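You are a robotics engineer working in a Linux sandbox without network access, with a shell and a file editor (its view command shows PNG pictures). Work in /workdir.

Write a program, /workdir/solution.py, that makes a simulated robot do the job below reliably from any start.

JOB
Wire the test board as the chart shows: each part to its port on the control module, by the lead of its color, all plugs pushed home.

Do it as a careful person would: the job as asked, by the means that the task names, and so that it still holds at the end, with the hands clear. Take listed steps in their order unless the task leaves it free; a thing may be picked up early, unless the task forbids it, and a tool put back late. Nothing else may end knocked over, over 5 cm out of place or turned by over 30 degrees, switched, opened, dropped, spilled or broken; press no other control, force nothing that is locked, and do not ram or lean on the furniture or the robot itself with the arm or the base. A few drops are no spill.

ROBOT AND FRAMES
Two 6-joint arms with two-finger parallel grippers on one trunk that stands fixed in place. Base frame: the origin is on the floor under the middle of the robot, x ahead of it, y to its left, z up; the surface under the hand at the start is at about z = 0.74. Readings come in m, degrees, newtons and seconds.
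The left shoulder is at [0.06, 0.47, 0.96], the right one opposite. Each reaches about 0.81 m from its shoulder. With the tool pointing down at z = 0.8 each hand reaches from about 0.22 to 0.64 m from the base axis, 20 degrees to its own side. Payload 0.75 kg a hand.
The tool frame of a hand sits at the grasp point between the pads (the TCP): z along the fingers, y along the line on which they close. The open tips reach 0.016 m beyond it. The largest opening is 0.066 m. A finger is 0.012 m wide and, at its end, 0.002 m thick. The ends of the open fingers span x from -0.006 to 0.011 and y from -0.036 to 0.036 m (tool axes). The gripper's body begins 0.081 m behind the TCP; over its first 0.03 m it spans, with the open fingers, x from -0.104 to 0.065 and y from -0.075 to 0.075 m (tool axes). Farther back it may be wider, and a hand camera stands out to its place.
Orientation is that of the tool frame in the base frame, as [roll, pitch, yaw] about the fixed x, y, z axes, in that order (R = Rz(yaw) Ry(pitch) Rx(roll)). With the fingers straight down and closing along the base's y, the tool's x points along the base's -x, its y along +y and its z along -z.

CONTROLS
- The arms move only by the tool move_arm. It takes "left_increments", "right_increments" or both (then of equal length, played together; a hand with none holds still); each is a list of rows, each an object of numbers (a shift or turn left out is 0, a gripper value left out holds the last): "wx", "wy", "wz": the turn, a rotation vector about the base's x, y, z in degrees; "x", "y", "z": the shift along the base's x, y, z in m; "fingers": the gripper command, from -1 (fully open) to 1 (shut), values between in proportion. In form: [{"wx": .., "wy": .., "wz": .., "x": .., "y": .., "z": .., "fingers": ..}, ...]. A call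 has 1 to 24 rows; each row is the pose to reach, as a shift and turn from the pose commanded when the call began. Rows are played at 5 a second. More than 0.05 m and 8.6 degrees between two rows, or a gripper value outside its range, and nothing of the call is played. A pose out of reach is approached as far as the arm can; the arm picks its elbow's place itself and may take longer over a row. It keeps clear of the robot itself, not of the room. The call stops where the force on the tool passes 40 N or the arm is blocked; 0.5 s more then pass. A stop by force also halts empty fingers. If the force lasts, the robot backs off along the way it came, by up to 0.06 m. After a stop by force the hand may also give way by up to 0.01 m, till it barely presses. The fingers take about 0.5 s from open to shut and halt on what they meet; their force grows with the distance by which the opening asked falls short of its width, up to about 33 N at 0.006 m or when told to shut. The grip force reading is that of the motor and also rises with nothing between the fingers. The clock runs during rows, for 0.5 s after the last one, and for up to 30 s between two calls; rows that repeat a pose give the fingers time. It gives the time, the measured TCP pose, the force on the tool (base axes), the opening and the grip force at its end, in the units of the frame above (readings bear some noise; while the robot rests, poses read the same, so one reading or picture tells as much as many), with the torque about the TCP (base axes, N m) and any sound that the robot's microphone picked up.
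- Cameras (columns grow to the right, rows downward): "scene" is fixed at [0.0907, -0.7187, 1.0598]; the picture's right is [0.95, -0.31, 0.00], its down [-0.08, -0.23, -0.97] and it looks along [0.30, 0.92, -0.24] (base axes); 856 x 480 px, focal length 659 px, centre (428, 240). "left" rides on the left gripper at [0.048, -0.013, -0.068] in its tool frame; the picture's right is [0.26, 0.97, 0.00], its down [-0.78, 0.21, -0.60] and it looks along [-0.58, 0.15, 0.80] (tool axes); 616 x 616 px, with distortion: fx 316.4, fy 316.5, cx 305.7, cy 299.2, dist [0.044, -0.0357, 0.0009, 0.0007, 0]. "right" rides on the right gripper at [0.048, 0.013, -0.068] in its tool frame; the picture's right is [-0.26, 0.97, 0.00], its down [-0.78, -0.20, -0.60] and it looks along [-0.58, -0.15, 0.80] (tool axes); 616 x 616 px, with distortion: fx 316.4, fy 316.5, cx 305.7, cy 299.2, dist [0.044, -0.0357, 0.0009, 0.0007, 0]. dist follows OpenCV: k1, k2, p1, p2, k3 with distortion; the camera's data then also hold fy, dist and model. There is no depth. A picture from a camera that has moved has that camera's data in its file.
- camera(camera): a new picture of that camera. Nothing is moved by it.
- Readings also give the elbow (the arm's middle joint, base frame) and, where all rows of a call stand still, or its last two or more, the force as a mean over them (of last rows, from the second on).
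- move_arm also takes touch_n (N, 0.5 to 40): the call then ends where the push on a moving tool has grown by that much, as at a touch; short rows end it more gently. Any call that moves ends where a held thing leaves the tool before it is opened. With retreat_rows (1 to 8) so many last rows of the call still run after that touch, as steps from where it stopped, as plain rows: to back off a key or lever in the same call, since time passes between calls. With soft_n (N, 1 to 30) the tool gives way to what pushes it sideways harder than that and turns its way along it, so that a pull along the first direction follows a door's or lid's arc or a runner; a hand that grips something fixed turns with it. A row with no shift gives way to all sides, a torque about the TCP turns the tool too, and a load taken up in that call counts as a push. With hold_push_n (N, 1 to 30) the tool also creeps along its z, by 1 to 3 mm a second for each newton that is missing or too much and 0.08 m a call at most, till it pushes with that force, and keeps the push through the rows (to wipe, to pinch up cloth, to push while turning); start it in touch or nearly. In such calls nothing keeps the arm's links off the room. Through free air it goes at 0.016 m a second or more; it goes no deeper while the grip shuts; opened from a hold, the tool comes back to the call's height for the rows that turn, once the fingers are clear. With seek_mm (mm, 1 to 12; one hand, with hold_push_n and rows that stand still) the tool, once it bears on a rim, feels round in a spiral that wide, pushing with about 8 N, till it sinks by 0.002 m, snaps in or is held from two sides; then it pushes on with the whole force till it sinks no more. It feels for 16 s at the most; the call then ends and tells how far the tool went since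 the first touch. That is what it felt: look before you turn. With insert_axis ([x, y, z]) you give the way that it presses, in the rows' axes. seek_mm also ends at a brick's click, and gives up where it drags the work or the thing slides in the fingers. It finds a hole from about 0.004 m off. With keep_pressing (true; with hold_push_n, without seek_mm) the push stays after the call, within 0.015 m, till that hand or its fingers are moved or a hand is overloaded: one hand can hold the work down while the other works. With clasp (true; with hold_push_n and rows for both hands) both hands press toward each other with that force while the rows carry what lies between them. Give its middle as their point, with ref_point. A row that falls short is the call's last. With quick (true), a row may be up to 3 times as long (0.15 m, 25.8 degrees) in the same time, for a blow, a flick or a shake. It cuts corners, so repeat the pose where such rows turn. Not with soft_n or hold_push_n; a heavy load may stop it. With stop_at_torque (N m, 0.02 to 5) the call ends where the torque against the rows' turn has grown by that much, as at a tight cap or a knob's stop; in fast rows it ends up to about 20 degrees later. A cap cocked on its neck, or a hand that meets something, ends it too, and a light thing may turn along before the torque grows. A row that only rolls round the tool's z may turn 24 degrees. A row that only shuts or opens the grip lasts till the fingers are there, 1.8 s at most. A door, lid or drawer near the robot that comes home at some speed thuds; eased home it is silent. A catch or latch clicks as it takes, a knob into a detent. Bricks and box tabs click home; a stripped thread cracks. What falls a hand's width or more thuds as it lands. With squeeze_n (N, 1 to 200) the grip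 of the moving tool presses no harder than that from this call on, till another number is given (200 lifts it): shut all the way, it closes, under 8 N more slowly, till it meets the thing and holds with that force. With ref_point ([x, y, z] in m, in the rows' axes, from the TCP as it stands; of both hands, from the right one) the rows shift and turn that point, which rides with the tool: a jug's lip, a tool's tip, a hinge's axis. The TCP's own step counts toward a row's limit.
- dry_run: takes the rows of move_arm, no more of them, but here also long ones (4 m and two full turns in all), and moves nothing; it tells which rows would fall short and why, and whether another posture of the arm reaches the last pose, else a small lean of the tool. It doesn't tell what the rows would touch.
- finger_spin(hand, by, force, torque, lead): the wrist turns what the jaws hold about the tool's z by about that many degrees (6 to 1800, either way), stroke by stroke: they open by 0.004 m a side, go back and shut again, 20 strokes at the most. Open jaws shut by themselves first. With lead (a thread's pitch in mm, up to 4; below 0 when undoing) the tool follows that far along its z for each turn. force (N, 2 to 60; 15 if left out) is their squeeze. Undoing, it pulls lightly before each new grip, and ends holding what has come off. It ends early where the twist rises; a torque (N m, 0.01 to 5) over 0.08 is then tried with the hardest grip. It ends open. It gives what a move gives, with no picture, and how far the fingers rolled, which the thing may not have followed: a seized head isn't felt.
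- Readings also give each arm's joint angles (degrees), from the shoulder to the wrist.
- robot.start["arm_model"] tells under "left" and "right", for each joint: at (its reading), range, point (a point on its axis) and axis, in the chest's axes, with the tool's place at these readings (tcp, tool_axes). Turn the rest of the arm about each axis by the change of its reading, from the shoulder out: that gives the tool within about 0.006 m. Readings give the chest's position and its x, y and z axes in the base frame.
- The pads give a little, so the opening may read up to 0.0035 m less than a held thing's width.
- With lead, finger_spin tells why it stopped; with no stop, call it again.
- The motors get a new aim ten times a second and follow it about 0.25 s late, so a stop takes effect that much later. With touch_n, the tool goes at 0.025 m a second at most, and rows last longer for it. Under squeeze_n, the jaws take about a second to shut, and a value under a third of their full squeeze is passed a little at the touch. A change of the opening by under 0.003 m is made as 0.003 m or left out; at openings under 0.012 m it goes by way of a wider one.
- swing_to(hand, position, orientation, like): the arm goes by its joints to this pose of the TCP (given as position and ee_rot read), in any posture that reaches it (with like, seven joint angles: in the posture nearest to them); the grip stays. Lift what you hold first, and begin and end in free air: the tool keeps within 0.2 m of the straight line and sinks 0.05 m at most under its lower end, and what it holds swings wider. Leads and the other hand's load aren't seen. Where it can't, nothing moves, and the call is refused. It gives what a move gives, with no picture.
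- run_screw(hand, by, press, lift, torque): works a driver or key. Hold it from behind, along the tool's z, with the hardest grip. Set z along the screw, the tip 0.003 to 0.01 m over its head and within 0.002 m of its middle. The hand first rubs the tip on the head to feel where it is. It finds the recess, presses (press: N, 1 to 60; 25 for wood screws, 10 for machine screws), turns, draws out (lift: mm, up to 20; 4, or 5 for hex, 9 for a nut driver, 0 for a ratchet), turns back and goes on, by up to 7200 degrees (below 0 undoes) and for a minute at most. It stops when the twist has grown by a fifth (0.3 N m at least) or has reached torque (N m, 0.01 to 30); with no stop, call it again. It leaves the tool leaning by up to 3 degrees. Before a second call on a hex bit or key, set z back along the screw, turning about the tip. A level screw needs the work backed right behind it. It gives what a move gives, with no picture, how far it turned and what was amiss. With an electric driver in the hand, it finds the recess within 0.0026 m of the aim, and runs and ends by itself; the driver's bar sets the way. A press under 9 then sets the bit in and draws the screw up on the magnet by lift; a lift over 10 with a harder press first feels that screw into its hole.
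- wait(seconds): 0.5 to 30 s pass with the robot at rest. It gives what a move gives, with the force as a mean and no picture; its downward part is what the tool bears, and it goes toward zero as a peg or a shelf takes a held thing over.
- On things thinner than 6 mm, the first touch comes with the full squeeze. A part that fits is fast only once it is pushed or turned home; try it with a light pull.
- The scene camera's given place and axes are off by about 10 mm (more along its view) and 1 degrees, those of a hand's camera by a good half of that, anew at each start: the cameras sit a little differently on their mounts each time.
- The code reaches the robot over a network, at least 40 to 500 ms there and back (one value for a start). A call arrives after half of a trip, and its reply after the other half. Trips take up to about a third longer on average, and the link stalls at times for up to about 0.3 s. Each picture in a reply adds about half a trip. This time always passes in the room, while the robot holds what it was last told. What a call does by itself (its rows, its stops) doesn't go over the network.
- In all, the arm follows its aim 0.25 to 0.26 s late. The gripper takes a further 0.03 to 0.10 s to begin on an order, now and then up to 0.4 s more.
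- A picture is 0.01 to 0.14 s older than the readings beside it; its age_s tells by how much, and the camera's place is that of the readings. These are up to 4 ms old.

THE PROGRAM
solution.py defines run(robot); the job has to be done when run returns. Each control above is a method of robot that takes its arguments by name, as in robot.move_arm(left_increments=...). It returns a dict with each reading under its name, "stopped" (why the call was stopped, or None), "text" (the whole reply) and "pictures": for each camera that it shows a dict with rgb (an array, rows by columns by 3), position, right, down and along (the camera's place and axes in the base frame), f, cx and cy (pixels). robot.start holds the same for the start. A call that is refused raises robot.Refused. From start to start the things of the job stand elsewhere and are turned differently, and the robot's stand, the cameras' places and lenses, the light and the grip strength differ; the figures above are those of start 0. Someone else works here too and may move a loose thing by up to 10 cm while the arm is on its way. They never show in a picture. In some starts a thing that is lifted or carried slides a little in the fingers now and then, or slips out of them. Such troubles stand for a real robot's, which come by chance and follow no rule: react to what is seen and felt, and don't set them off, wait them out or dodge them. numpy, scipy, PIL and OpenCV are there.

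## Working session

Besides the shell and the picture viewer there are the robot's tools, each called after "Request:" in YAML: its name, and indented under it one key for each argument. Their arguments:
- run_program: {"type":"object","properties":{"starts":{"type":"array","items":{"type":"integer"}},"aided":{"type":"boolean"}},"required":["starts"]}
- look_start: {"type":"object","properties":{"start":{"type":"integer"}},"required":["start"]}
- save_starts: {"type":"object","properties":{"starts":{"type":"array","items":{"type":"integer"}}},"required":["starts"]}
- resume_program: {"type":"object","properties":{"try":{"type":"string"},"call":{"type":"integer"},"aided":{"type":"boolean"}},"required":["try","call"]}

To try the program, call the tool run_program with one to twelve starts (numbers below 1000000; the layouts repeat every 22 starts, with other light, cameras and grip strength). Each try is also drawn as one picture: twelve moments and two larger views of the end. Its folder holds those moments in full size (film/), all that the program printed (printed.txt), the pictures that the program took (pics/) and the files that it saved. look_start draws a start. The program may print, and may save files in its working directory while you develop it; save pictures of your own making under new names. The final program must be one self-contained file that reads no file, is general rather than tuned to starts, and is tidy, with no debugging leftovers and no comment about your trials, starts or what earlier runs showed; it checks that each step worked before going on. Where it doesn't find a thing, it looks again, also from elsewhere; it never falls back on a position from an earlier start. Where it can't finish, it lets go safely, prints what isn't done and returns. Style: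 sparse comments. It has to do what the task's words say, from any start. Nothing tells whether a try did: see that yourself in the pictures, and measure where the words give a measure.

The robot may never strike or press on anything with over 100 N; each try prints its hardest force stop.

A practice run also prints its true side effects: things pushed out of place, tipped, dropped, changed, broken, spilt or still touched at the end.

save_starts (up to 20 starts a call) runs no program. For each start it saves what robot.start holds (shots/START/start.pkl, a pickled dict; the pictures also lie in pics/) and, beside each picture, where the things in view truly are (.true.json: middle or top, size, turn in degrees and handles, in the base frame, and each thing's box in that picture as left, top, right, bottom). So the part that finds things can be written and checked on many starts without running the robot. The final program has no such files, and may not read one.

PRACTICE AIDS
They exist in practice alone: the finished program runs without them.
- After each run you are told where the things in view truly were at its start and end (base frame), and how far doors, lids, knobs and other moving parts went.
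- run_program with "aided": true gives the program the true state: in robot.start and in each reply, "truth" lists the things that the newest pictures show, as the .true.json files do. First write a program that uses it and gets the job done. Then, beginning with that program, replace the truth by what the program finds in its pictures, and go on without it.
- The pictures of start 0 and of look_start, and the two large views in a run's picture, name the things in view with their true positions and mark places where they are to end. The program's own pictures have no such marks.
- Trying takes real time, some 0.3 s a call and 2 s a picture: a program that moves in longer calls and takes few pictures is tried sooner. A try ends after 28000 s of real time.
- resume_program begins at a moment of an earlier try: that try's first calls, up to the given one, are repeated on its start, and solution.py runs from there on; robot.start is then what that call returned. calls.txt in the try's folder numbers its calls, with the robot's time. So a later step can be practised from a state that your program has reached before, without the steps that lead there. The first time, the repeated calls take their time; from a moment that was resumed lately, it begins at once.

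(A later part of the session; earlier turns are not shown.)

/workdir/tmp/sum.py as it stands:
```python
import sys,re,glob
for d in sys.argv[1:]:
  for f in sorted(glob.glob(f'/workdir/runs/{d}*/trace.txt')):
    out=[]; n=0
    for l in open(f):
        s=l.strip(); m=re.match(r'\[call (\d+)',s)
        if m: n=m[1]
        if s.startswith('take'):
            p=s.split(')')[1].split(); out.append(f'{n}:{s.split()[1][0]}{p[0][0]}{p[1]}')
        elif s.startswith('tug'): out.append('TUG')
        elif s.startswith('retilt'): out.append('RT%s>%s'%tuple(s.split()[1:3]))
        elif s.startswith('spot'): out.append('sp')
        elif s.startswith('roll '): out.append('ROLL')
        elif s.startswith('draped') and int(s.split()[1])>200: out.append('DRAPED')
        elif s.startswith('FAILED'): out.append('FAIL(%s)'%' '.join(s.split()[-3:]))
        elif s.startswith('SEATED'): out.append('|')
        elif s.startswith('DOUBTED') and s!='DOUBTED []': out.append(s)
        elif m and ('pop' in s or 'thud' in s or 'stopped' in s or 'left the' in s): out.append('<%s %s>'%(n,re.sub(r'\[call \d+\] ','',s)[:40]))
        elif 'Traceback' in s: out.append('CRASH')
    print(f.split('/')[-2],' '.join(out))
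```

Request:
run_program:
  starts: [81,91,92,94,95,96,99,100,101,105,106,107]
  aided: true

```text
start 81: the program ran to its end; ended at 841 s after 449 calls; force stops 0; side effects: none; picture: runs/028_start81/film.png
truly, at the start (base frame, m): yellow lead middle [0.305, 0.001, 0.743]; yellow plug middle [0.292, 0.206, 0.748], turned 6.0 degrees; yellow plug middle [0.338, -0.199, 0.748], turned -158.0 degrees; red lead middle [0.329, 0.081, 0.743]; red plug middle [0.322, 0.287, 0.748], turned 2.0 degrees; red plug middle [0.342, -0.124, 0.748], turned -174.0 degrees; white lead middle [0.433, 0.14, 0.744]; white plug middle [0.48, 0.34, 0.748], turned -11.0 degrees; white plug middle [0.369, -0.056, 0.748], turned 158.0 degrees; blue lead middle [0.394, -0.018, 0.743]; blue plug middle [0.36, 0.186, 0.748], turned 9.0 degrees; blue plug middle [0.427, -0.221, 0.748], turned -171.0 degrees; green lead middle [0.456, 0.009, 0.744]; green plug middle [0.424, 0.212, 0.748], turned 8.0 degrees; green plug middle [0.477, -0.196, 0.748], turned -177.0 degrees
truly, at the end (base frame, m): yellow lead middle [0.432, -0.055, 0.76]; yellow plug middle [0.54, -0.011, 0.78], turned -87.0 degrees; yellow plug middle [0.541, -0.075, 0.78], turned -89.0 degrees; red lead middle [0.444, 0.185, 0.765]; red plug middle [0.541, 0.295, 0.78], turned -90.0 degrees; red plug middle [0.541, 0.07, 0.78], turned -90.0 degrees; white lead middle [0.452, -0.1, 0.76]; white plug middle [0.541, 0.03, 0.78], turned -90.0 degrees; white plug middle [0.541, -0.205, 0.78], turned -89.0 degrees; blue lead middle [0.436, 0.17, 0.76]; blue plug middle [0.541, 0.215, 0.78], turned -91.0 degrees; blue plug middle [0.541, 0.149, 0.78], turned -88.0 degrees; green lead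 middle [0.452, -0.018, 0.758]; green plug middle [0.541, 0.11, 0.78], turned -88.0 degrees; green plug middle [0.541, -0.14, 0.78], turned -91.0 degrees; thumb nut middle [0.56, 0.541, 0.864], turned -90.0 degrees
All ten plugs are home.

start 91: the program ran to its end; ended at 671 s after 356 calls; force stops 0; side effects: none; picture: runs/028_start91/film.png
truly, at the start (base frame, m): yellow lead middle [0.243, -0.018, 0.743]; yellow plug middle [0.246, 0.188, 0.748], turned -1.0 degrees; yellow plug middle [0.24, -0.224, 0.748], turned 179.0 degrees; red lead middle [0.287, 0.132, 0.743]; red plug middle [0.269, 0.338, 0.748], turned 5.0 degrees; red plug middle [0.304, -0.073, 0.748], turned -175.0 degrees; white lead middle [0.322, -0.032, 0.743]; white plug middle [0.305, 0.173, 0.748], turned 5.0 degrees; white plug middle [0.338, -0.237, 0.748], turned -175.0 degrees; blue lead middle [0.356, 0.042, 0.743]; blue plug middle [0.343, 0.247, 0.748], turned 3.0 degrees; blue plug middle [0.37, -0.164, 0.748], turned -176.0 degrees; green lead middle [0.375, -0.021, 0.743]; green plug middle [0.358, 0.185, 0.748], turned 4.0 degrees; green plug middle [0.392, -0.226, 0.748], turned -175.0 degrees
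truly, at the end (base frame, m): yellow lead middle [0.382, -0.099, 0.76]; yellow plug middle [0.491, -0.06, 0.78], turned -90.0 degrees; yellow plug middle [0.491, -0.125, 0.78], turned -90.0 degrees; red lead middle [0.394, 0.136, 0.766]; red plug middle [0.491, 0.245, 0.78], turned -89.0 degrees; red plug middle [0.491, 0.02, 0.78], turned -91.0 degrees; white lead middle [0.398, -0.139, 0.76]; white plug middle [0.491, -0.02, 0.78], turned -90.0 degrees; white plug middle [0.491, -0.254, 0.78], turned -91.0 degrees; blue lead middle [0.382, 0.134, 0.76]; blue plug middle [0.491, 0.166, 0.78], turned -91.0 degrees; blue plug middle [0.491, 0.1, 0.78], turned -89.0 degrees; green lead middle [0.402, -0.068, 0.759]; green plug middle [0.491, 0.06, 0.78], turned -90.0 degrees; green plug middle [0.491, -0.19, 0.78], turned -90.0 degrees; thumb nut middle [0.51, 0.491, 0.864], turned -90.0 degrees
All ten plugs are home.

start 92: the program ran to its end; ended at 786 s after 421 calls; force stops 0; side effects: none; picture: runs/028_start92/film.png
truly, at the start (base frame, m): yellow lead middle [0.237, 0.12, 0.743]; yellow plug middle [0.227, 0.325, 0.748], turned 4.0 degrees; yellow plug middle [0.235, -0.087, 0.748], turned 177.0 degrees; red lead middle [0.26, 0.019, 0.743]; red plug middle [0.267, 0.225, 0.748], turned -1.0 degrees; red plug middle [0.251, -0.186, 0.748], turned 178.0 degrees; white lead middle [0.301, 0.097, 0.743]; white plug middle [0.266, 0.3, 0.748], turned 13.0 degrees; white plug middle [0.334, -0.106, 0.748], turned -170.0 degrees; blue lead middle [0.346, -0.006, 0.743]; blue plug middle [0.346, 0.2, 0.748], turned 0.0 degrees; blue plug middle [0.346, -0.212, 0.748], turned -180.0 degrees; green lead middle [0.423, -0.022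, 0.743]; green plug middle [0.411, 0.183, 0.748], turned 3.0 degrees; green plug middle [0.434, -0.228, 0.748], turned -177.0 degrees; thumb nut middle [0.51, 0.541, 0.864], turned -90.0 degrees
truly, at the end (base frame, m): yellow lead middle [0.382, -0.051, 0.761]; yellow plug middle [0.491, -0.01, 0.78], turned -89.0 degrees; yellow plug middle [0.491, -0.075, 0.78], turned -88.0 degrees; red lead middle [0.394, 0.185, 0.765]; red plug middle [0.491, 0.295, 0.78], turned -89.0 degrees; red plug middle [0.491, 0.07, 0.78], turned -90.0 degrees; white lead middle [0.398, -0.089, 0.761]; white plug middle [0.491, 0.031, 0.78], turned -91.0 degrees; white plug middle [0.491, -0.205, 0.78], turned -91.0 degrees; blue lead middle [0.382, 0.187, 0.76]; blue plug middle [0.491, 0.216, 0.78], turned -92.0 degrees; blue plug middle [0.491, 0.15, 0.78], turned -89.0 degrees; green lead middle [0.402, -0.017, 0.759]; green plug middle [0.491, 0.11, 0.78], turned -90.0 degrees; green plug middle [0.49, -0.139, 0.78], turned -91.0 degrees; thumb nut middle [0.51, 0.541, 0.864], turned -90.0 degrees
All ten plugs are home.

start 94: the program ran to its end; ended at 3044 s after 1146 calls; force stops 4, the hardest at 41 N; side effects: none; picture: runs/028_start94/film.png
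truly, at the start (base frame, m): yellow lead middle [0.286, 0.003, 0.743]; yellow plug middle [0.27, 0.208, 0.748], turned 4.0 degrees; yellow plug middle [0.302, -0.202, 0.748], turned -176.0 degrees; red lead middle [0.382, 0.154, 0.743]; red plug middle [0.412, 0.358, 0.748], turned -8.0 degrees; red plug middle [0.353, -0.05, 0.748], turned 172.0 degrees; white lead middle [0.387, 0.03, 0.743]; white plug middle [0.408, 0.235, 0.748], turned -8.0 degrees; white plug middle [0.373, -0.175, 0.748], turned 177.0 degrees; blue lead middle [0.427, 0.06, 0.743]; blue plug middle [0.427, 0.266, 0.748], turned 0.0 degrees; blue plug middle [0.427, -0.146, 0.748], turned -180.0 degrees; green lead middle [0.474, 0.019, 0.743]; green plug middle [0.472, 0.225, 0.748], turned 0.0 degrees; green plug middle [0.475, -0.187, 0.748], turned -180.0 degrees
truly, at the end (base frame, m): yellow lead middle [0.432, -0.042, 0.759]; yellow plug middle [0.54, -0.009, 0.78], turned -93.0 degrees; yellow plug middle [0.541, -0.075, 0.78], turned -90.0 degrees; red lead middle [0.444, 0.185, 0.765]; red plug middle [0.541, 0.295, 0.78], turned -89.0 degrees; red plug middle [0.541, 0.07, 0.78], turned -90.0 degrees; white lead middle [0.398, -0.087, 0.759]; white plug middle [0.32, -0.047, 0.749], turned 22.0 degrees; white plug middle [0.54, -0.204, 0.78], turned -93.0 degrees; blue lead middle [0.436, 0.161, 0.759]; blue plug middle [0.541, 0.215, 0.78], turned -90.0 degrees; blue plug middle [0.541, 0.15, 0.78], turned -89.0 degrees; green lead middle [0.451, -0.016, 0.758]; green plug middle [0.541, 0.11, 0.78], turned -90.0 degrees; green plug middle [0.54, -0.139, 0.78], turned -93.0 degrees; thumb nut middle [0.56, 0.541, 0.864], turned -90.0 degrees
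Not done: white to port 4
FAILED white port 4 the plug was not where it had been seen ; FAILED white port 4 the fingers did not close on the right thing ; FAILED white port 4 the plug was not where it had been seen ; FAILED white port 4 the fingers did not close on the right thing ; FAILED white port 4 the fingers did not close on the right thing ; FAILED white port 4 there was no room to roll the plug over ; FAILED white port 4 the plug was not where it had been seen ; FAILED white port 4 the plug was not where it had been seen ; FAILED white port 4 the plug was not where it had been seen ; FAILED white port 4 the plu

start 95: the program ran to its end; ended at 716 s after 342 calls; force stops 0; side effects: none; picture: runs/028_start95/film.png
truly, at the start (base frame, m): yellow lead middle [0.34, 0.228, 0.743]; yellow plug middle [0.37, 0.431, 0.748], turned -7.0 degrees; yellow plug middle [0.305, 0.024, 0.748], turned 172.0 degrees; red lead middle [0.339, 0.067, 0.744]; red plug middle [0.292, 0.267, 0.748], turned 12.0 degrees; red plug middle [0.353, -0.134, 0.748], turned 171.0 degrees; white lead middle [0.371, 0.123, 0.745]; white plug middle [0.376, 0.322, 0.748], turned 14.0 degrees; white plug middle [0.323, -0.075, 0.748], turned 169.0 degrees; blue lead middle [0.415, 0.166, 0.743]; blue plug middle [0.43, 0.372, 0.748], turned -4.0 degrees; blue plug middle [0.4, -0.039, 0.748], turned 176.0 degrees; green lead middle [0.46, 0.077, 0.743]; green plug middle [0.466, 0.283, 0.748], turned -2.0 degrees; green plug middle [0.454, -0.129, 0.748], turned 178.0 degrees; thumb nut middle [0.56, 0.641, 0.864], turned -90.0 degrees
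truly, at the end (base frame, m): yellow lead middle [0.432, 0.053, 0.761]; yellow plug middle [0.541, 0.09, 0.78], turned -90.0 degrees; yellow plug middle [0.541, 0.025, 0.78], turned -91.0 degrees; red lead middle [0.444, 0.284, 0.766]; red plug middle [0.541, 0.395, 0.78], turned -88.0 degrees; red plug middle [0.541, 0.17, 0.78], turned -90.0 degrees; white lead middle [0.448, 0.01, 0.76]; white plug middle [0.541, 0.13, 0.78], turned -90.0 degrees; white plug middle [0.541, -0.105, 0.78], turned -90.0 degrees; blue lead middle [0.432, 0.279, 0.76]; blue plug middle [0.541, 0.315, 0.78], turned -91.0 degrees; blue plug middle [0.541, 0.25, 0.78], turned -89.0 degrees; green lead middle [0.452, 0.083, 0.759]; green plug middle [0.541, 0.21, 0.78], turned -90.0 degrees; green plug middle [0.541, -0.04, 0.78], turned -90.0 degrees; thumb nut middle [0.56, 0.641, 0.864], turned -90.0 degrees
All ten plugs are home.

start 96: the program ran to its end; ended at 669 s after 369 calls; force stops 0; side effects: none; picture: runs/028_start96/film.png
truly, at the start (base frame, m): yellow lead middle [0.277, 0.068, 0.743]; yellow plug middle [0.262, 0.274, 0.748], turned 4.0 degrees; yellow plug middle [0.292, -0.137, 0.748], turned -176.0 degrees; red lead middle [0.404, 0.159, 0.743]; red plug middle [0.412, 0.365, 0.748], turned -2.0 degrees; red plug middle [0.396, -0.047, 0.748], turned 178.0 degrees; white lead middle [0.361, 0.021, 0.743]; white plug middle [0.37, 0.227, 0.748], turned -2.0 degrees; white plug middle [0.352, -0.185, 0.748], turned 178.0 degrees; blue lead middle [0.492, 0.101, 0.743]; blue plug middle [0.494, 0.307, 0.748], turned 0.0 degrees; blue plug middle [0.491, -0.105, 0.748], turned 180.0 degrees; green lead middle [0.462, -0.001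, 0.743]; green plug middle [0.458, 0.205, 0.748], turned 1.0 degrees; green plug middle [0.467, -0.207, 0.748], turned -179.0 degrees; thumb nut middle [0.56, 0.541, 0.864], turned -90.0 degrees
truly, at the end (base frame, m): yellow lead middle [0.432, -0.052, 0.76]; yellow plug middle [0.54, -0.011, 0.78], turned -87.0 degrees; yellow plug middle [0.541, -0.075, 0.78], turned -90.0 degrees; red lead middle [0.446, 0.184, 0.76]; red plug middle [0.54, 0.295, 0.78], turned -89.0 degrees; red plug middle [0.541, 0.07, 0.78], turned -90.0 degrees; white lead middle [0.449, -0.096, 0.76]; white plug middle [0.541, 0.03, 0.78], turned -90.0 degrees; blue lead middle [0.467, 0.145, 0.763]; blue plug middle [0.541, 0.215, 0.78], turned -89.0 degrees; blue plug middle [0.541, 0.15, 0.781], turned -90.0 degrees; green lead middle [0.452, -0.017, 0.758]; green plug middle [0.541, 0.11, 0.78], turned -89.0 degrees; green plug middle [0.541, -0.139, 0.78], turned -91.0 degrees; thumb nut middle [0.56, 0.541, 0.864], turned -90.0 degrees; pump housing middle [0.546, 0.595, 0.851], turned -90.0 degrees
All ten plugs are home.

start 99: the program ran to its end; ended at 745 s after 368 calls; force stops 0; side effects: none; picture: runs/028_start99/film.png
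truly, at the start (base frame, m): yellow lead middle [0.248, 0.047, 0.743]; yellow plug middle [0.234, 0.252, 0.748], turned 4.0 degrees; yellow plug middle [0.261, -0.159, 0.748], turned -176.0 degrees; red lead middle [0.305, 0.201, 0.743]; red plug middle [0.316, 0.407, 0.748], turned -3.0 degrees; red plug middle [0.294, -0.005, 0.748], turned 177.0 degrees; white lead middle [0.326, 0.059, 0.743]; white plug middle [0.339, 0.264, 0.748], turned -4.0 degrees; white plug middle [0.312, -0.147, 0.748], turned 176.0 degrees; blue lead middle [0.381, 0.165, 0.743]; blue plug middle [0.379, 0.371, 0.748], turned 1.0 degrees; blue plug middle [0.383, -0.041, 0.748], turned -179.0 degrees; green lead middle [0.427, 0.184, 0.743]; green plug middle [0.42, 0.39, 0.748], turned 2.0 degrees; green plug middle [0.435, -0.022, 0.748], turned -178.0 degrees; thumb nut middle [0.51, 0.591, 0.864], turned -90.0 degrees
truly, at the end (base frame, m): yellow lead middle [0.382, -0.001, 0.76]; yellow plug middle [0.491, 0.04, 0.78], turned -90.0 degrees; yellow plug middle [0.49, -0.026, 0.78], turned -87.0 degrees; red lead middle [0.395, 0.235, 0.764]; red plug middle [0.491, 0.345, 0.78], turned -89.0 degrees; red plug middle [0.491, 0.12, 0.78], turned -90.0 degrees; white lead middle [0.398, -0.041, 0.761]; white plug middle [0.491, 0.08, 0.78], turned -89.0 degrees; white plug middle [0.491, -0.155, 0.78], turned -90.0 degrees; blue lead middle [0.393, 0.204, 0.76]; blue plug middle [0.491, 0.265, 0.78], turned -90.0 degrees; blue plug middle [0.49, 0.199, 0.781], turned -88.0 degrees; green lead middle [0.403, 0.045, 0.762]; green plug middle [0.491, 0.16, 0.78], turned -91.0 degrees; green plug middle [0.491, -0.089, 0.78], turned -93.0 degrees; thumb nut middle [0.51, 0.591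, 0.864], turned -90.0 degrees
All ten plugs are home.

start 100: the program ran to its end; ended at 664 s after 342 calls; force stops 0; side effects: none; picture: runs/028_start100/film.png
truly, at the start (base frame, m): yellow lead middle [0.312, 0.194, 0.743]; yellow plug middle [0.315, 0.401, 0.748], turned -3.0 degrees; yellow plug middle [0.314, -0.012, 0.748], turned 180.0 degrees; red lead middle [0.332, 0.061, 0.743]; red plug middle [0.332, 0.267, 0.748], turned -1.0 degrees; red plug middle [0.334, -0.145, 0.748], turned -180.0 degrees; white lead middle [0.388, 0.106, 0.743]; white plug middle [0.389, 0.312, 0.748], turned 0.0 degrees; white plug middle [0.387, -0.1, 0.748], turned 180.0 degrees; blue lead middle [0.445, 0.174, 0.743]; blue plug middle [0.457, 0.379, 0.748], turned -3.0 degrees; blue plug middle [0.429, -0.032, 0.748], turned 174.0 degrees; green lead middle [0.462, 0.096, 0.743]; green plug middle [0.477, 0.302, 0.748], turned -5.0 degrees; green plug middle [0.437, -0.108, 0.748], turned 167.0 degrees; thumb nut middle [0.56, 0.591, 0.864], turned -90.0 degrees
truly, at the end (base frame, m): yellow lead middle [0.432, 0.0, 0.76]; yellow plug middle [0.541, 0.04, 0.78], turned -90.0 degrees; yellow plug middle [0.54, -0.026, 0.78], turned -87.0 degrees; red lead middle [0.444, 0.235, 0.763]; red plug middle [0.541, 0.345, 0.78], turned -88.0 degrees; red plug middle [0.541, 0.12, 0.779], turned -90.0 degrees; white lead middle [0.448, -0.041, 0.76]; white plug middle [0.541, 0.08, 0.78], turned -90.0 degrees; white plug middle [0.541, -0.155, 0.78], turned -90.0 degrees; blue lead middle [0.444, 0.204, 0.759]; blue plug middle [0.541, 0.265, 0.78], turned -90.0 degrees; blue plug middle [0.54, 0.2, 0.78], turned -88.0 degrees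; green lead middle [0.455, 0.044, 0.76]; green plug middle [0.541, 0.16, 0.78], turned -90.0 degrees; green plug middle [0.541, -0.09, 0.78], turned -91.0 degrees; thumb nut middle [0.56, 0.591, 0.864], turned -90.0 degrees
All ten plugs are home.

start 101: the program ran to its end; ended at 715 s after 373 calls; force stops 0; side effects: none; picture: runs/028_start101/film.png
truly, at the start (base frame, m): yellow lead middle [0.298, -0.086, 0.743]; yellow plug middle [0.312, 0.117, 0.748], turned 6.0 degrees; yellow plug middle [0.265, -0.288, 0.748], turned 175.0 degrees; red lead middle [0.252, -0.016, 0.744]; red plug middle [0.219, 0.188, 0.748], turned 10.0 degrees; red plug middle [0.292, -0.218, 0.748], turned -166.0 degrees; white lead middle [0.295, 0.056, 0.744]; white plug middle [0.278, 0.261, 0.748], turned 4.0 degrees; white plug middle [0.308, -0.15, 0.748], turned 180.0 degrees; blue lead middle [0.352, 0.021, 0.743]; blue plug middle [0.324, 0.225, 0.748], turned 8.0 degrees; blue plug middle [0.373, -0.184, 0.748], turned -176.0 degrees; green lead middle [0.406, -0.065, 0.743]; green plug middle [0.433, 0.139, 0.748], turned -7.0 degrees; green plug middle [0.379, -0.269, 0.748], turned 171.0 degrees; scaled impeller middle [0.495, 0.4, 0.752], turned -70.0 degrees
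truly, at the end (base frame, m): yellow lead middle [0.382, -0.1, 0.761]; yellow plug middle [0.491, -0.06, 0.78], turned -90.0 degrees; yellow plug middle [0.491, -0.125, 0.78], turned -89.0 degrees; red lead middle [0.394, 0.135, 0.765]; red plug middle [0.491, 0.245, 0.78], turned -90.0 degrees; red plug middle [0.491, 0.02, 0.78], turned -89.0 degrees; white lead middle [0.398, -0.14, 0.76]; white plug middle [0.491, -0.02, 0.78], turned -90.0 degrees; white plug middle [0.491, -0.255, 0.78], turned -90.0 degrees; blue lead middle [0.382, 0.139, 0.76]; blue plug middle [0.491, 0.165, 0.78], turned -91.0 degrees; blue plug middle [0.491, 0.1, 0.78], turned -90.0 degrees; green lead middle [0.402, -0.067, 0.758]; green plug middle [0.491, 0.06, 0.78], turned -90.0 degrees; green plug middle [0.491, -0.19, 0.78], turned -91.0 degrees; thumb nut middle [0.51, 0.491, 0.864], turned -90.0 degrees
All ten plugs are home.

start 105: the program ran to its end; ended at 958 s after 421 calls; force stops 0; side effects: none; picture: runs/028_start105/film.png
truly, at the start (base frame, m): yellow lead middle [0.274, 0.097, 0.743]; yellow plug middle [0.275, 0.303, 0.748], turned 0.0 degrees; yellow plug middle [0.272, -0.109, 0.748], turned 180.0 degrees; red lead middle [0.347, 0.146, 0.743]; red plug middle [0.373, 0.35, 0.748], turned -7.0 degrees; red plug middle [0.322, -0.059, 0.748], turned 173.0 degrees; white lead middle [0.411, 0.18, 0.743]; white plug middle [0.412, 0.386, 0.748], turned 0.0 degrees; white plug middle [0.409, -0.026, 0.748], turned 180.0 degrees; blue lead middle [0.45, 0.04, 0.743]; blue plug middle [0.439, 0.246, 0.748], turned 3.0 degrees; blue plug middle [0.461, -0.166, 0.748], turned -177.0 degrees; green lead middle [0.471, 0.173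, 0.743]; green plug middle [0.458, 0.378, 0.748], turned 4.0 degrees; green plug middle [0.484, -0.033, 0.748], turned -176.0 degrees; scaled impeller middle [0.545, 0.5, 0.752], turned -70.0 degrees
truly, at the end (base frame, m): yellow lead middle [0.432, -0.003, 0.76]; yellow plug middle [0.541, 0.04, 0.779], turned -90.0 degrees; yellow plug middle [0.541, -0.025, 0.78], turned -90.0 degrees; red lead middle [0.444, 0.235, 0.764]; red plug middle [0.541, 0.345, 0.78], turned -89.0 degrees; red plug middle [0.541, 0.12, 0.78], turned -90.0 degrees; white lead middle [0.448, -0.04, 0.759]; white plug middle [0.541, 0.08, 0.78], turned -90.0 degrees; white plug middle [0.541, -0.155, 0.78], turned -90.0 degrees; blue lead middle [0.443, 0.203, 0.76]; blue plug middle [0.541, 0.265, 0.78], turned -90.0 degrees; blue plug middle [0.541, 0.2, 0.78], turned -89.0 degrees; green lead middle [0.454, 0.045, 0.762]; green plug middle [0.54, 0.161, 0.78], turned -92.0 degrees; green plug middle [0.541, -0.089, 0.78], turned -92.0 degrees; thumb nut middle [0.56, 0.591, 0.864], turned -90.0 degrees
All ten plugs are home.
FAILED green port 2 the fingers did not get down

start 106: the program ran to its end; ended at 774 s after 392 calls; force stops 0; side effects: none; picture: runs/028_start106/film.png
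truly, at the start (base frame, m): yellow lead middle [0.405, 0.149, 0.743]; yellow plug middle [0.405, 0.356, 0.748], turned -2.0 degrees; yellow plug middle [0.397, -0.057, 0.748], turned 173.0 degrees; red lead middle [0.349, 0.112, 0.743]; red plug middle [0.348, 0.318, 0.748], turned 0.0 degrees; red plug middle [0.349, -0.094, 0.748], turned -180.0 degrees; white lead middle [0.386, 0.008, 0.743]; white plug middle [0.389, 0.214, 0.748], turned 0.0 degrees; white plug middle [0.381, -0.198, 0.748], turned 179.0 degrees; blue lead middle [0.426, 0.09, 0.743]; blue plug middle [0.421, 0.296, 0.748], turned 3.0 degrees; blue plug middle [0.433, -0.116, 0.748], turned -175.0 degrees; green lead middle [0.464, 0.019, 0.743]; green plug middle [0.457, 0.225, 0.748], turned 2.0 degrees; green plug middle [0.47, -0.187, 0.748], turned -178.0 degrees
truly, at the end (base frame, m): yellow lead middle [0.432, -0.052, 0.761]; yellow plug middle [0.541, -0.01, 0.78], turned -87.0 degrees; yellow plug middle [0.541, -0.075, 0.78], turned -88.0 degrees; red lead middle [0.444, 0.186, 0.765]; red plug middle [0.541, 0.295, 0.78], turned -90.0 degrees; red plug middle [0.541, 0.07, 0.78], turned -91.0 degrees; white lead middle [0.448, -0.091, 0.759]; white plug middle [0.541, 0.031, 0.78], turned -92.0 degrees; white plug middle [0.541, -0.204, 0.78], turned -92.0 degrees; blue lead middle [0.432, 0.177, 0.76]; blue plug middle [0.541, 0.215, 0.78], turned -90.0 degrees; blue plug middle [0.541, 0.15, 0.78], turned -90.0 degrees; green lead middle [0.452, -0.017, 0.758]; green plug middle [0.541, 0.11, 0.78], turned -90.0 degrees; green plug middle [0.541, -0.139, 0.78], turned -92.0 degrees; thumb nut middle [0.56, 0.541, 0.864], turned -90.0 degrees
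All ten plugs are home.

start 107: the program ran to its end; ended at 877 s after 432 calls; force stops 0; side effects: none; picture: runs/028_start107/film.png
truly, at the start (base frame, m): yellow lead middle [0.317, 0.012, 0.743]; yellow plug middle [0.289, 0.216, 0.748], turned 8.0 degrees; yellow plug middle [0.345, -0.192, 0.748], turned -172.0 degrees; red lead middle [0.372, -0.034, 0.743]; red plug middle [0.339, 0.169, 0.748], turned 9.0 degrees; red plug middle [0.404, -0.238, 0.748], turned -171.0 degrees; white lead middle [0.378, 0.108, 0.744]; white plug middle [0.387, 0.314, 0.748], turned -3.0 degrees; white plug middle [0.362, -0.097, 0.748], turned 173.0 degrees; blue lead middle [0.429, 0.125, 0.743]; blue plug middle [0.423, 0.331, 0.748], turned 2.0 degrees; blue plug middle [0.436, -0.081, 0.748], turned -178.0 degrees; green lead middle [0.482, 0.03, 0.743]; green plug middle [0.487, 0.236, 0.748], turned -2.0 degrees; green plug middle [0.476, -0.176, 0.748], turned 178.0 degrees
truly, at the end (base frame, m): yellow lead middle [0.432, -0.052, 0.761]; yellow plug middle [0.54, -0.011, 0.78], turned -87.0 degrees; yellow plug middle [0.541, -0.075, 0.78], turned -90.0 degrees; red lead middle [0.446, 0.185, 0.76]; red plug middle [0.541, 0.295, 0.78], turned -90.0 degrees; red plug middle [0.541, 0.07, 0.78], turned -90.0 degrees; white lead middle [0.448, -0.09, 0.759]; white plug middle [0.541, 0.031, 0.78], turned -92.0 degrees; white plug middle [0.541, -0.204, 0.78], turned -92.0 degrees; blue lead middle [0.465, 0.147, 0.763]; blue plug middle [0.541, 0.215, 0.78], turned -90.0 degrees; blue plug middle [0.541, 0.15, 0.781], turned -90.0 degrees; green lead middle [0.453, -0.018, 0.758]; green plug middle [0.541, 0.11, 0.78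], turned -89.0 degrees; green plug middle [0.541, -0.14, 0.78], turned -90.0 degrees; thumb nut middle [0.56, 0.541, 0.864], turned -90.0 degrees
All ten plugs are home.
```

```bash
cd /workdir && wc -l src/* solution.py && python3 tmp/sum.py 028
```

```text
   117 src/a_geom.py
   179 src/b_edges.py
   169 src/c_models.py
   281 src/d_plugs.py
   161 src/e_arm.py
    71 src/f_room.py
   187 src/g_plan.py
   199 src/h_bench.py
   483 src/i_errand.py
    84 src/j_job.py
  1973 solution.py
  3904 total
028_start100 42:gr5 sp RT5>30 | 78:gl20 | 103:bl20 | 129:bl40 | 156:wr15 | 182:wl30 | 207:rl20 | 232:rl15 | 260:yr5 sp RT4>40 | 296:yl40 |
028_start101 46:gr20 | 71:gl20 | 96:bl20 | 122:br20 sp 137:bl20 | 165:wr20 | 191:wr40 | 219:rN{} TUG 230:rN{} TUG 244:rl10 | 272:rl40 | 299:yr20 | 325:yr40 |
028_start105 46:gN{} TUG 57:gl30 sp 74:gr25 | 100:gl20 FAIL(not get down) 110:gl40 | 136:bl20 | 162:bl35 TUG 175:bl25 | 201:wr-5 sp RT-6>20 | 238:wl30 sp 253:wl30 | 279:rl20 | 304:rl20 | 330:yr20 sp RT20>40 | 365:yl5 sp RT3>40 <395 heard: snap | stopped in row 9 (left han> |
028_start106 40:gr15 | 66:gl20 | 91:bl20 DRAPED | 121:br15 sp 137:bl20 | 164:wr20 | 194:wl20 sp RT11>40 | 229:rl20 | 254:rl35 | 280:yr0 sp RT4>35 | 318:yl20 sp 334:yr20 sp RT20>40 <365 heard: snap | stopped in row 9 (right ha> |
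028_start107 46:gr15 | 72:gl25 | 97:bl20 | 122:br5 sp 137:bN{} TUG 150:bl15 TUG <165 stopped in row 11 (right hand): the forc> 170:br-5 sp 186:bl15 | 218:wr20 sp RT9>20 | 257:wl20 sp RT16>40 | 291:rl20 | 316:rl40 | 342:yr30 | 368:yl20 sp 383:yr40 <404 stopped in row 8 (right hand): the arm w> <405 heard: snap | stopped in row 8 (right ha> |
028_start81 46:gr20 | 72:gl20 | 97:bl20 | 143:br20 sp 158:bl25 | 187:wr10 | 216:wl20 sp RT16>40 | 297:rl20 | 324:rl40 | 351:yr30 | 377:yl20 sp 392:yr20 sp RT21>40 <422 heard: snap | stopped in row 8 (right ha> |
028_start91 40:gr20 | 66:gl20 | 91:bl20 | 117:br20 sp 132:bl20 | 158:wr20 | 184:wr40 | 211:rl20 | 237:rl40 | 264:yN{} TUG 275:yr10 | 300:yN{} TUG 310:yr20 |
028_start92 46:gr20 | 72:gl20 | 96:bl20 sp RT6>20 | 132:bl35 TUG 147:bl25 | 174:wr20 | 200:wl30 sp RT29>40 | 239:rl10 | 264:rl20 | 291:yN{} TUG 304:yl20 sp 321:yr15 | 349:yl25 sp 364:yr20 sp RT21>40 <394 heard: snap | stopped in row 8 (right ha> |
028_start94 46:gr15 | 72:gl20 | 97:bl20 sp RT21>20 | 132:br15 sp 149:bl20 | 176:wr20 | 210:wl20 TUG 225:wl-15 sp RT-12>40 244:wl15 sp ROLL 260:wl15 sp ROLL 278:wl15 FAIL(had been seen) 284:wr15 sp ROLL 326:wN{} TUG 337:wr15 sp ROLL 353:wr15 FAIL(the right thing) 365:wr40 FAIL(had been seen) 372:rl20 | 397:rl35 | 423:yr35 | 449:yl10 sp 465:yr15 sp RT15>40 <503 stopped in row 8 (right hand): the arm w> <504 heard: snap | stopped in row 8 (right ha> | 530:wr-20 TUG 550:wr-20 sp ROLL <560 stopped in row 12 (right hand): the forc> 564:wr-10 sp ROLL 579:wr-20 FAIL(the right thing) 590:wr0 sp ROLL 605:wr-15 sp ROLL <614 stopped in row 17 (right hand): the forc> 618:wr0 sp 633:wl30 FAIL(the right thing) 646:wr5 TUG 659:wl40 TUG 696:wl20 sp FAIL(the plug over) sp 712:wr5 sp ROLL 730:wr5 sp ROLL 748:wr0 sp 768:wl40 FAIL(had been seen) 778:wl-10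 TUG 789:wr5 sp ROLL 805:wr0 sp 820:wr25 FAIL(had been seen) 826:wr35 FAIL(had been seen) 852:wr20 TUG 863:wr30 FAIL(had been seen) 871:wr40 FAIL(had been seen) 879:wl-15 TUG 890:wr5 sp ROLL 908:wr-5 FAIL(had been seen) 922:wr5 FAIL(had been seen) 930:wr-15 TUG 940:wr-15 sp ROLL <949 stopped in row 17 (right hand): the forc> 956:wr10 FAIL(had been seen) 984:wN{} TUG 995:wr-20 sp 1010:wl-15 FAIL(had been seen) 1019:wl-20 sp FAIL(the plug over) sp 1033:wr-15 TUG 1044:wr-15 sp ROLL <1053 stopped in row 17 (right hand): the forc> <1054 heard: thud> 1057:wr-20 sp 1073:wl25 sp RT23>40 sp 1099:wl5 sp FAIL(the plug over) sp 1113:wr-15 sp FAIL(the plug over) sp
028_start95 46:gr10 sp RT9>40 | 81:gl20 | 107:bl20 | 132:bl20 | 158:wr20 | 183:wl20 | 211:rl20 | 246:rl20 | 270:yl40 | 296:yl35 |
028_start96 46:gr20 | 72:gl25 | 97:bl20 | 122:br-10 sp 137:bl15 | 167:wr20 | 193:wl20 sp RT16>40 | 227:rl20 | 253:rl40 | 280:yr30 | 306:yl20 sp 322:yr40 |
028_start99 46:gr-15 sp RT-14>20 | 81:gl20 | 106:bl20 | 132:bl20 TUG 146:bl20 | 173:wr20 | 199:wl20 | 223:rl20 | 248:rl20 | 274:yN{} TUG 284:yr40 | 310:yN{} TUG 321:yl30 |
```

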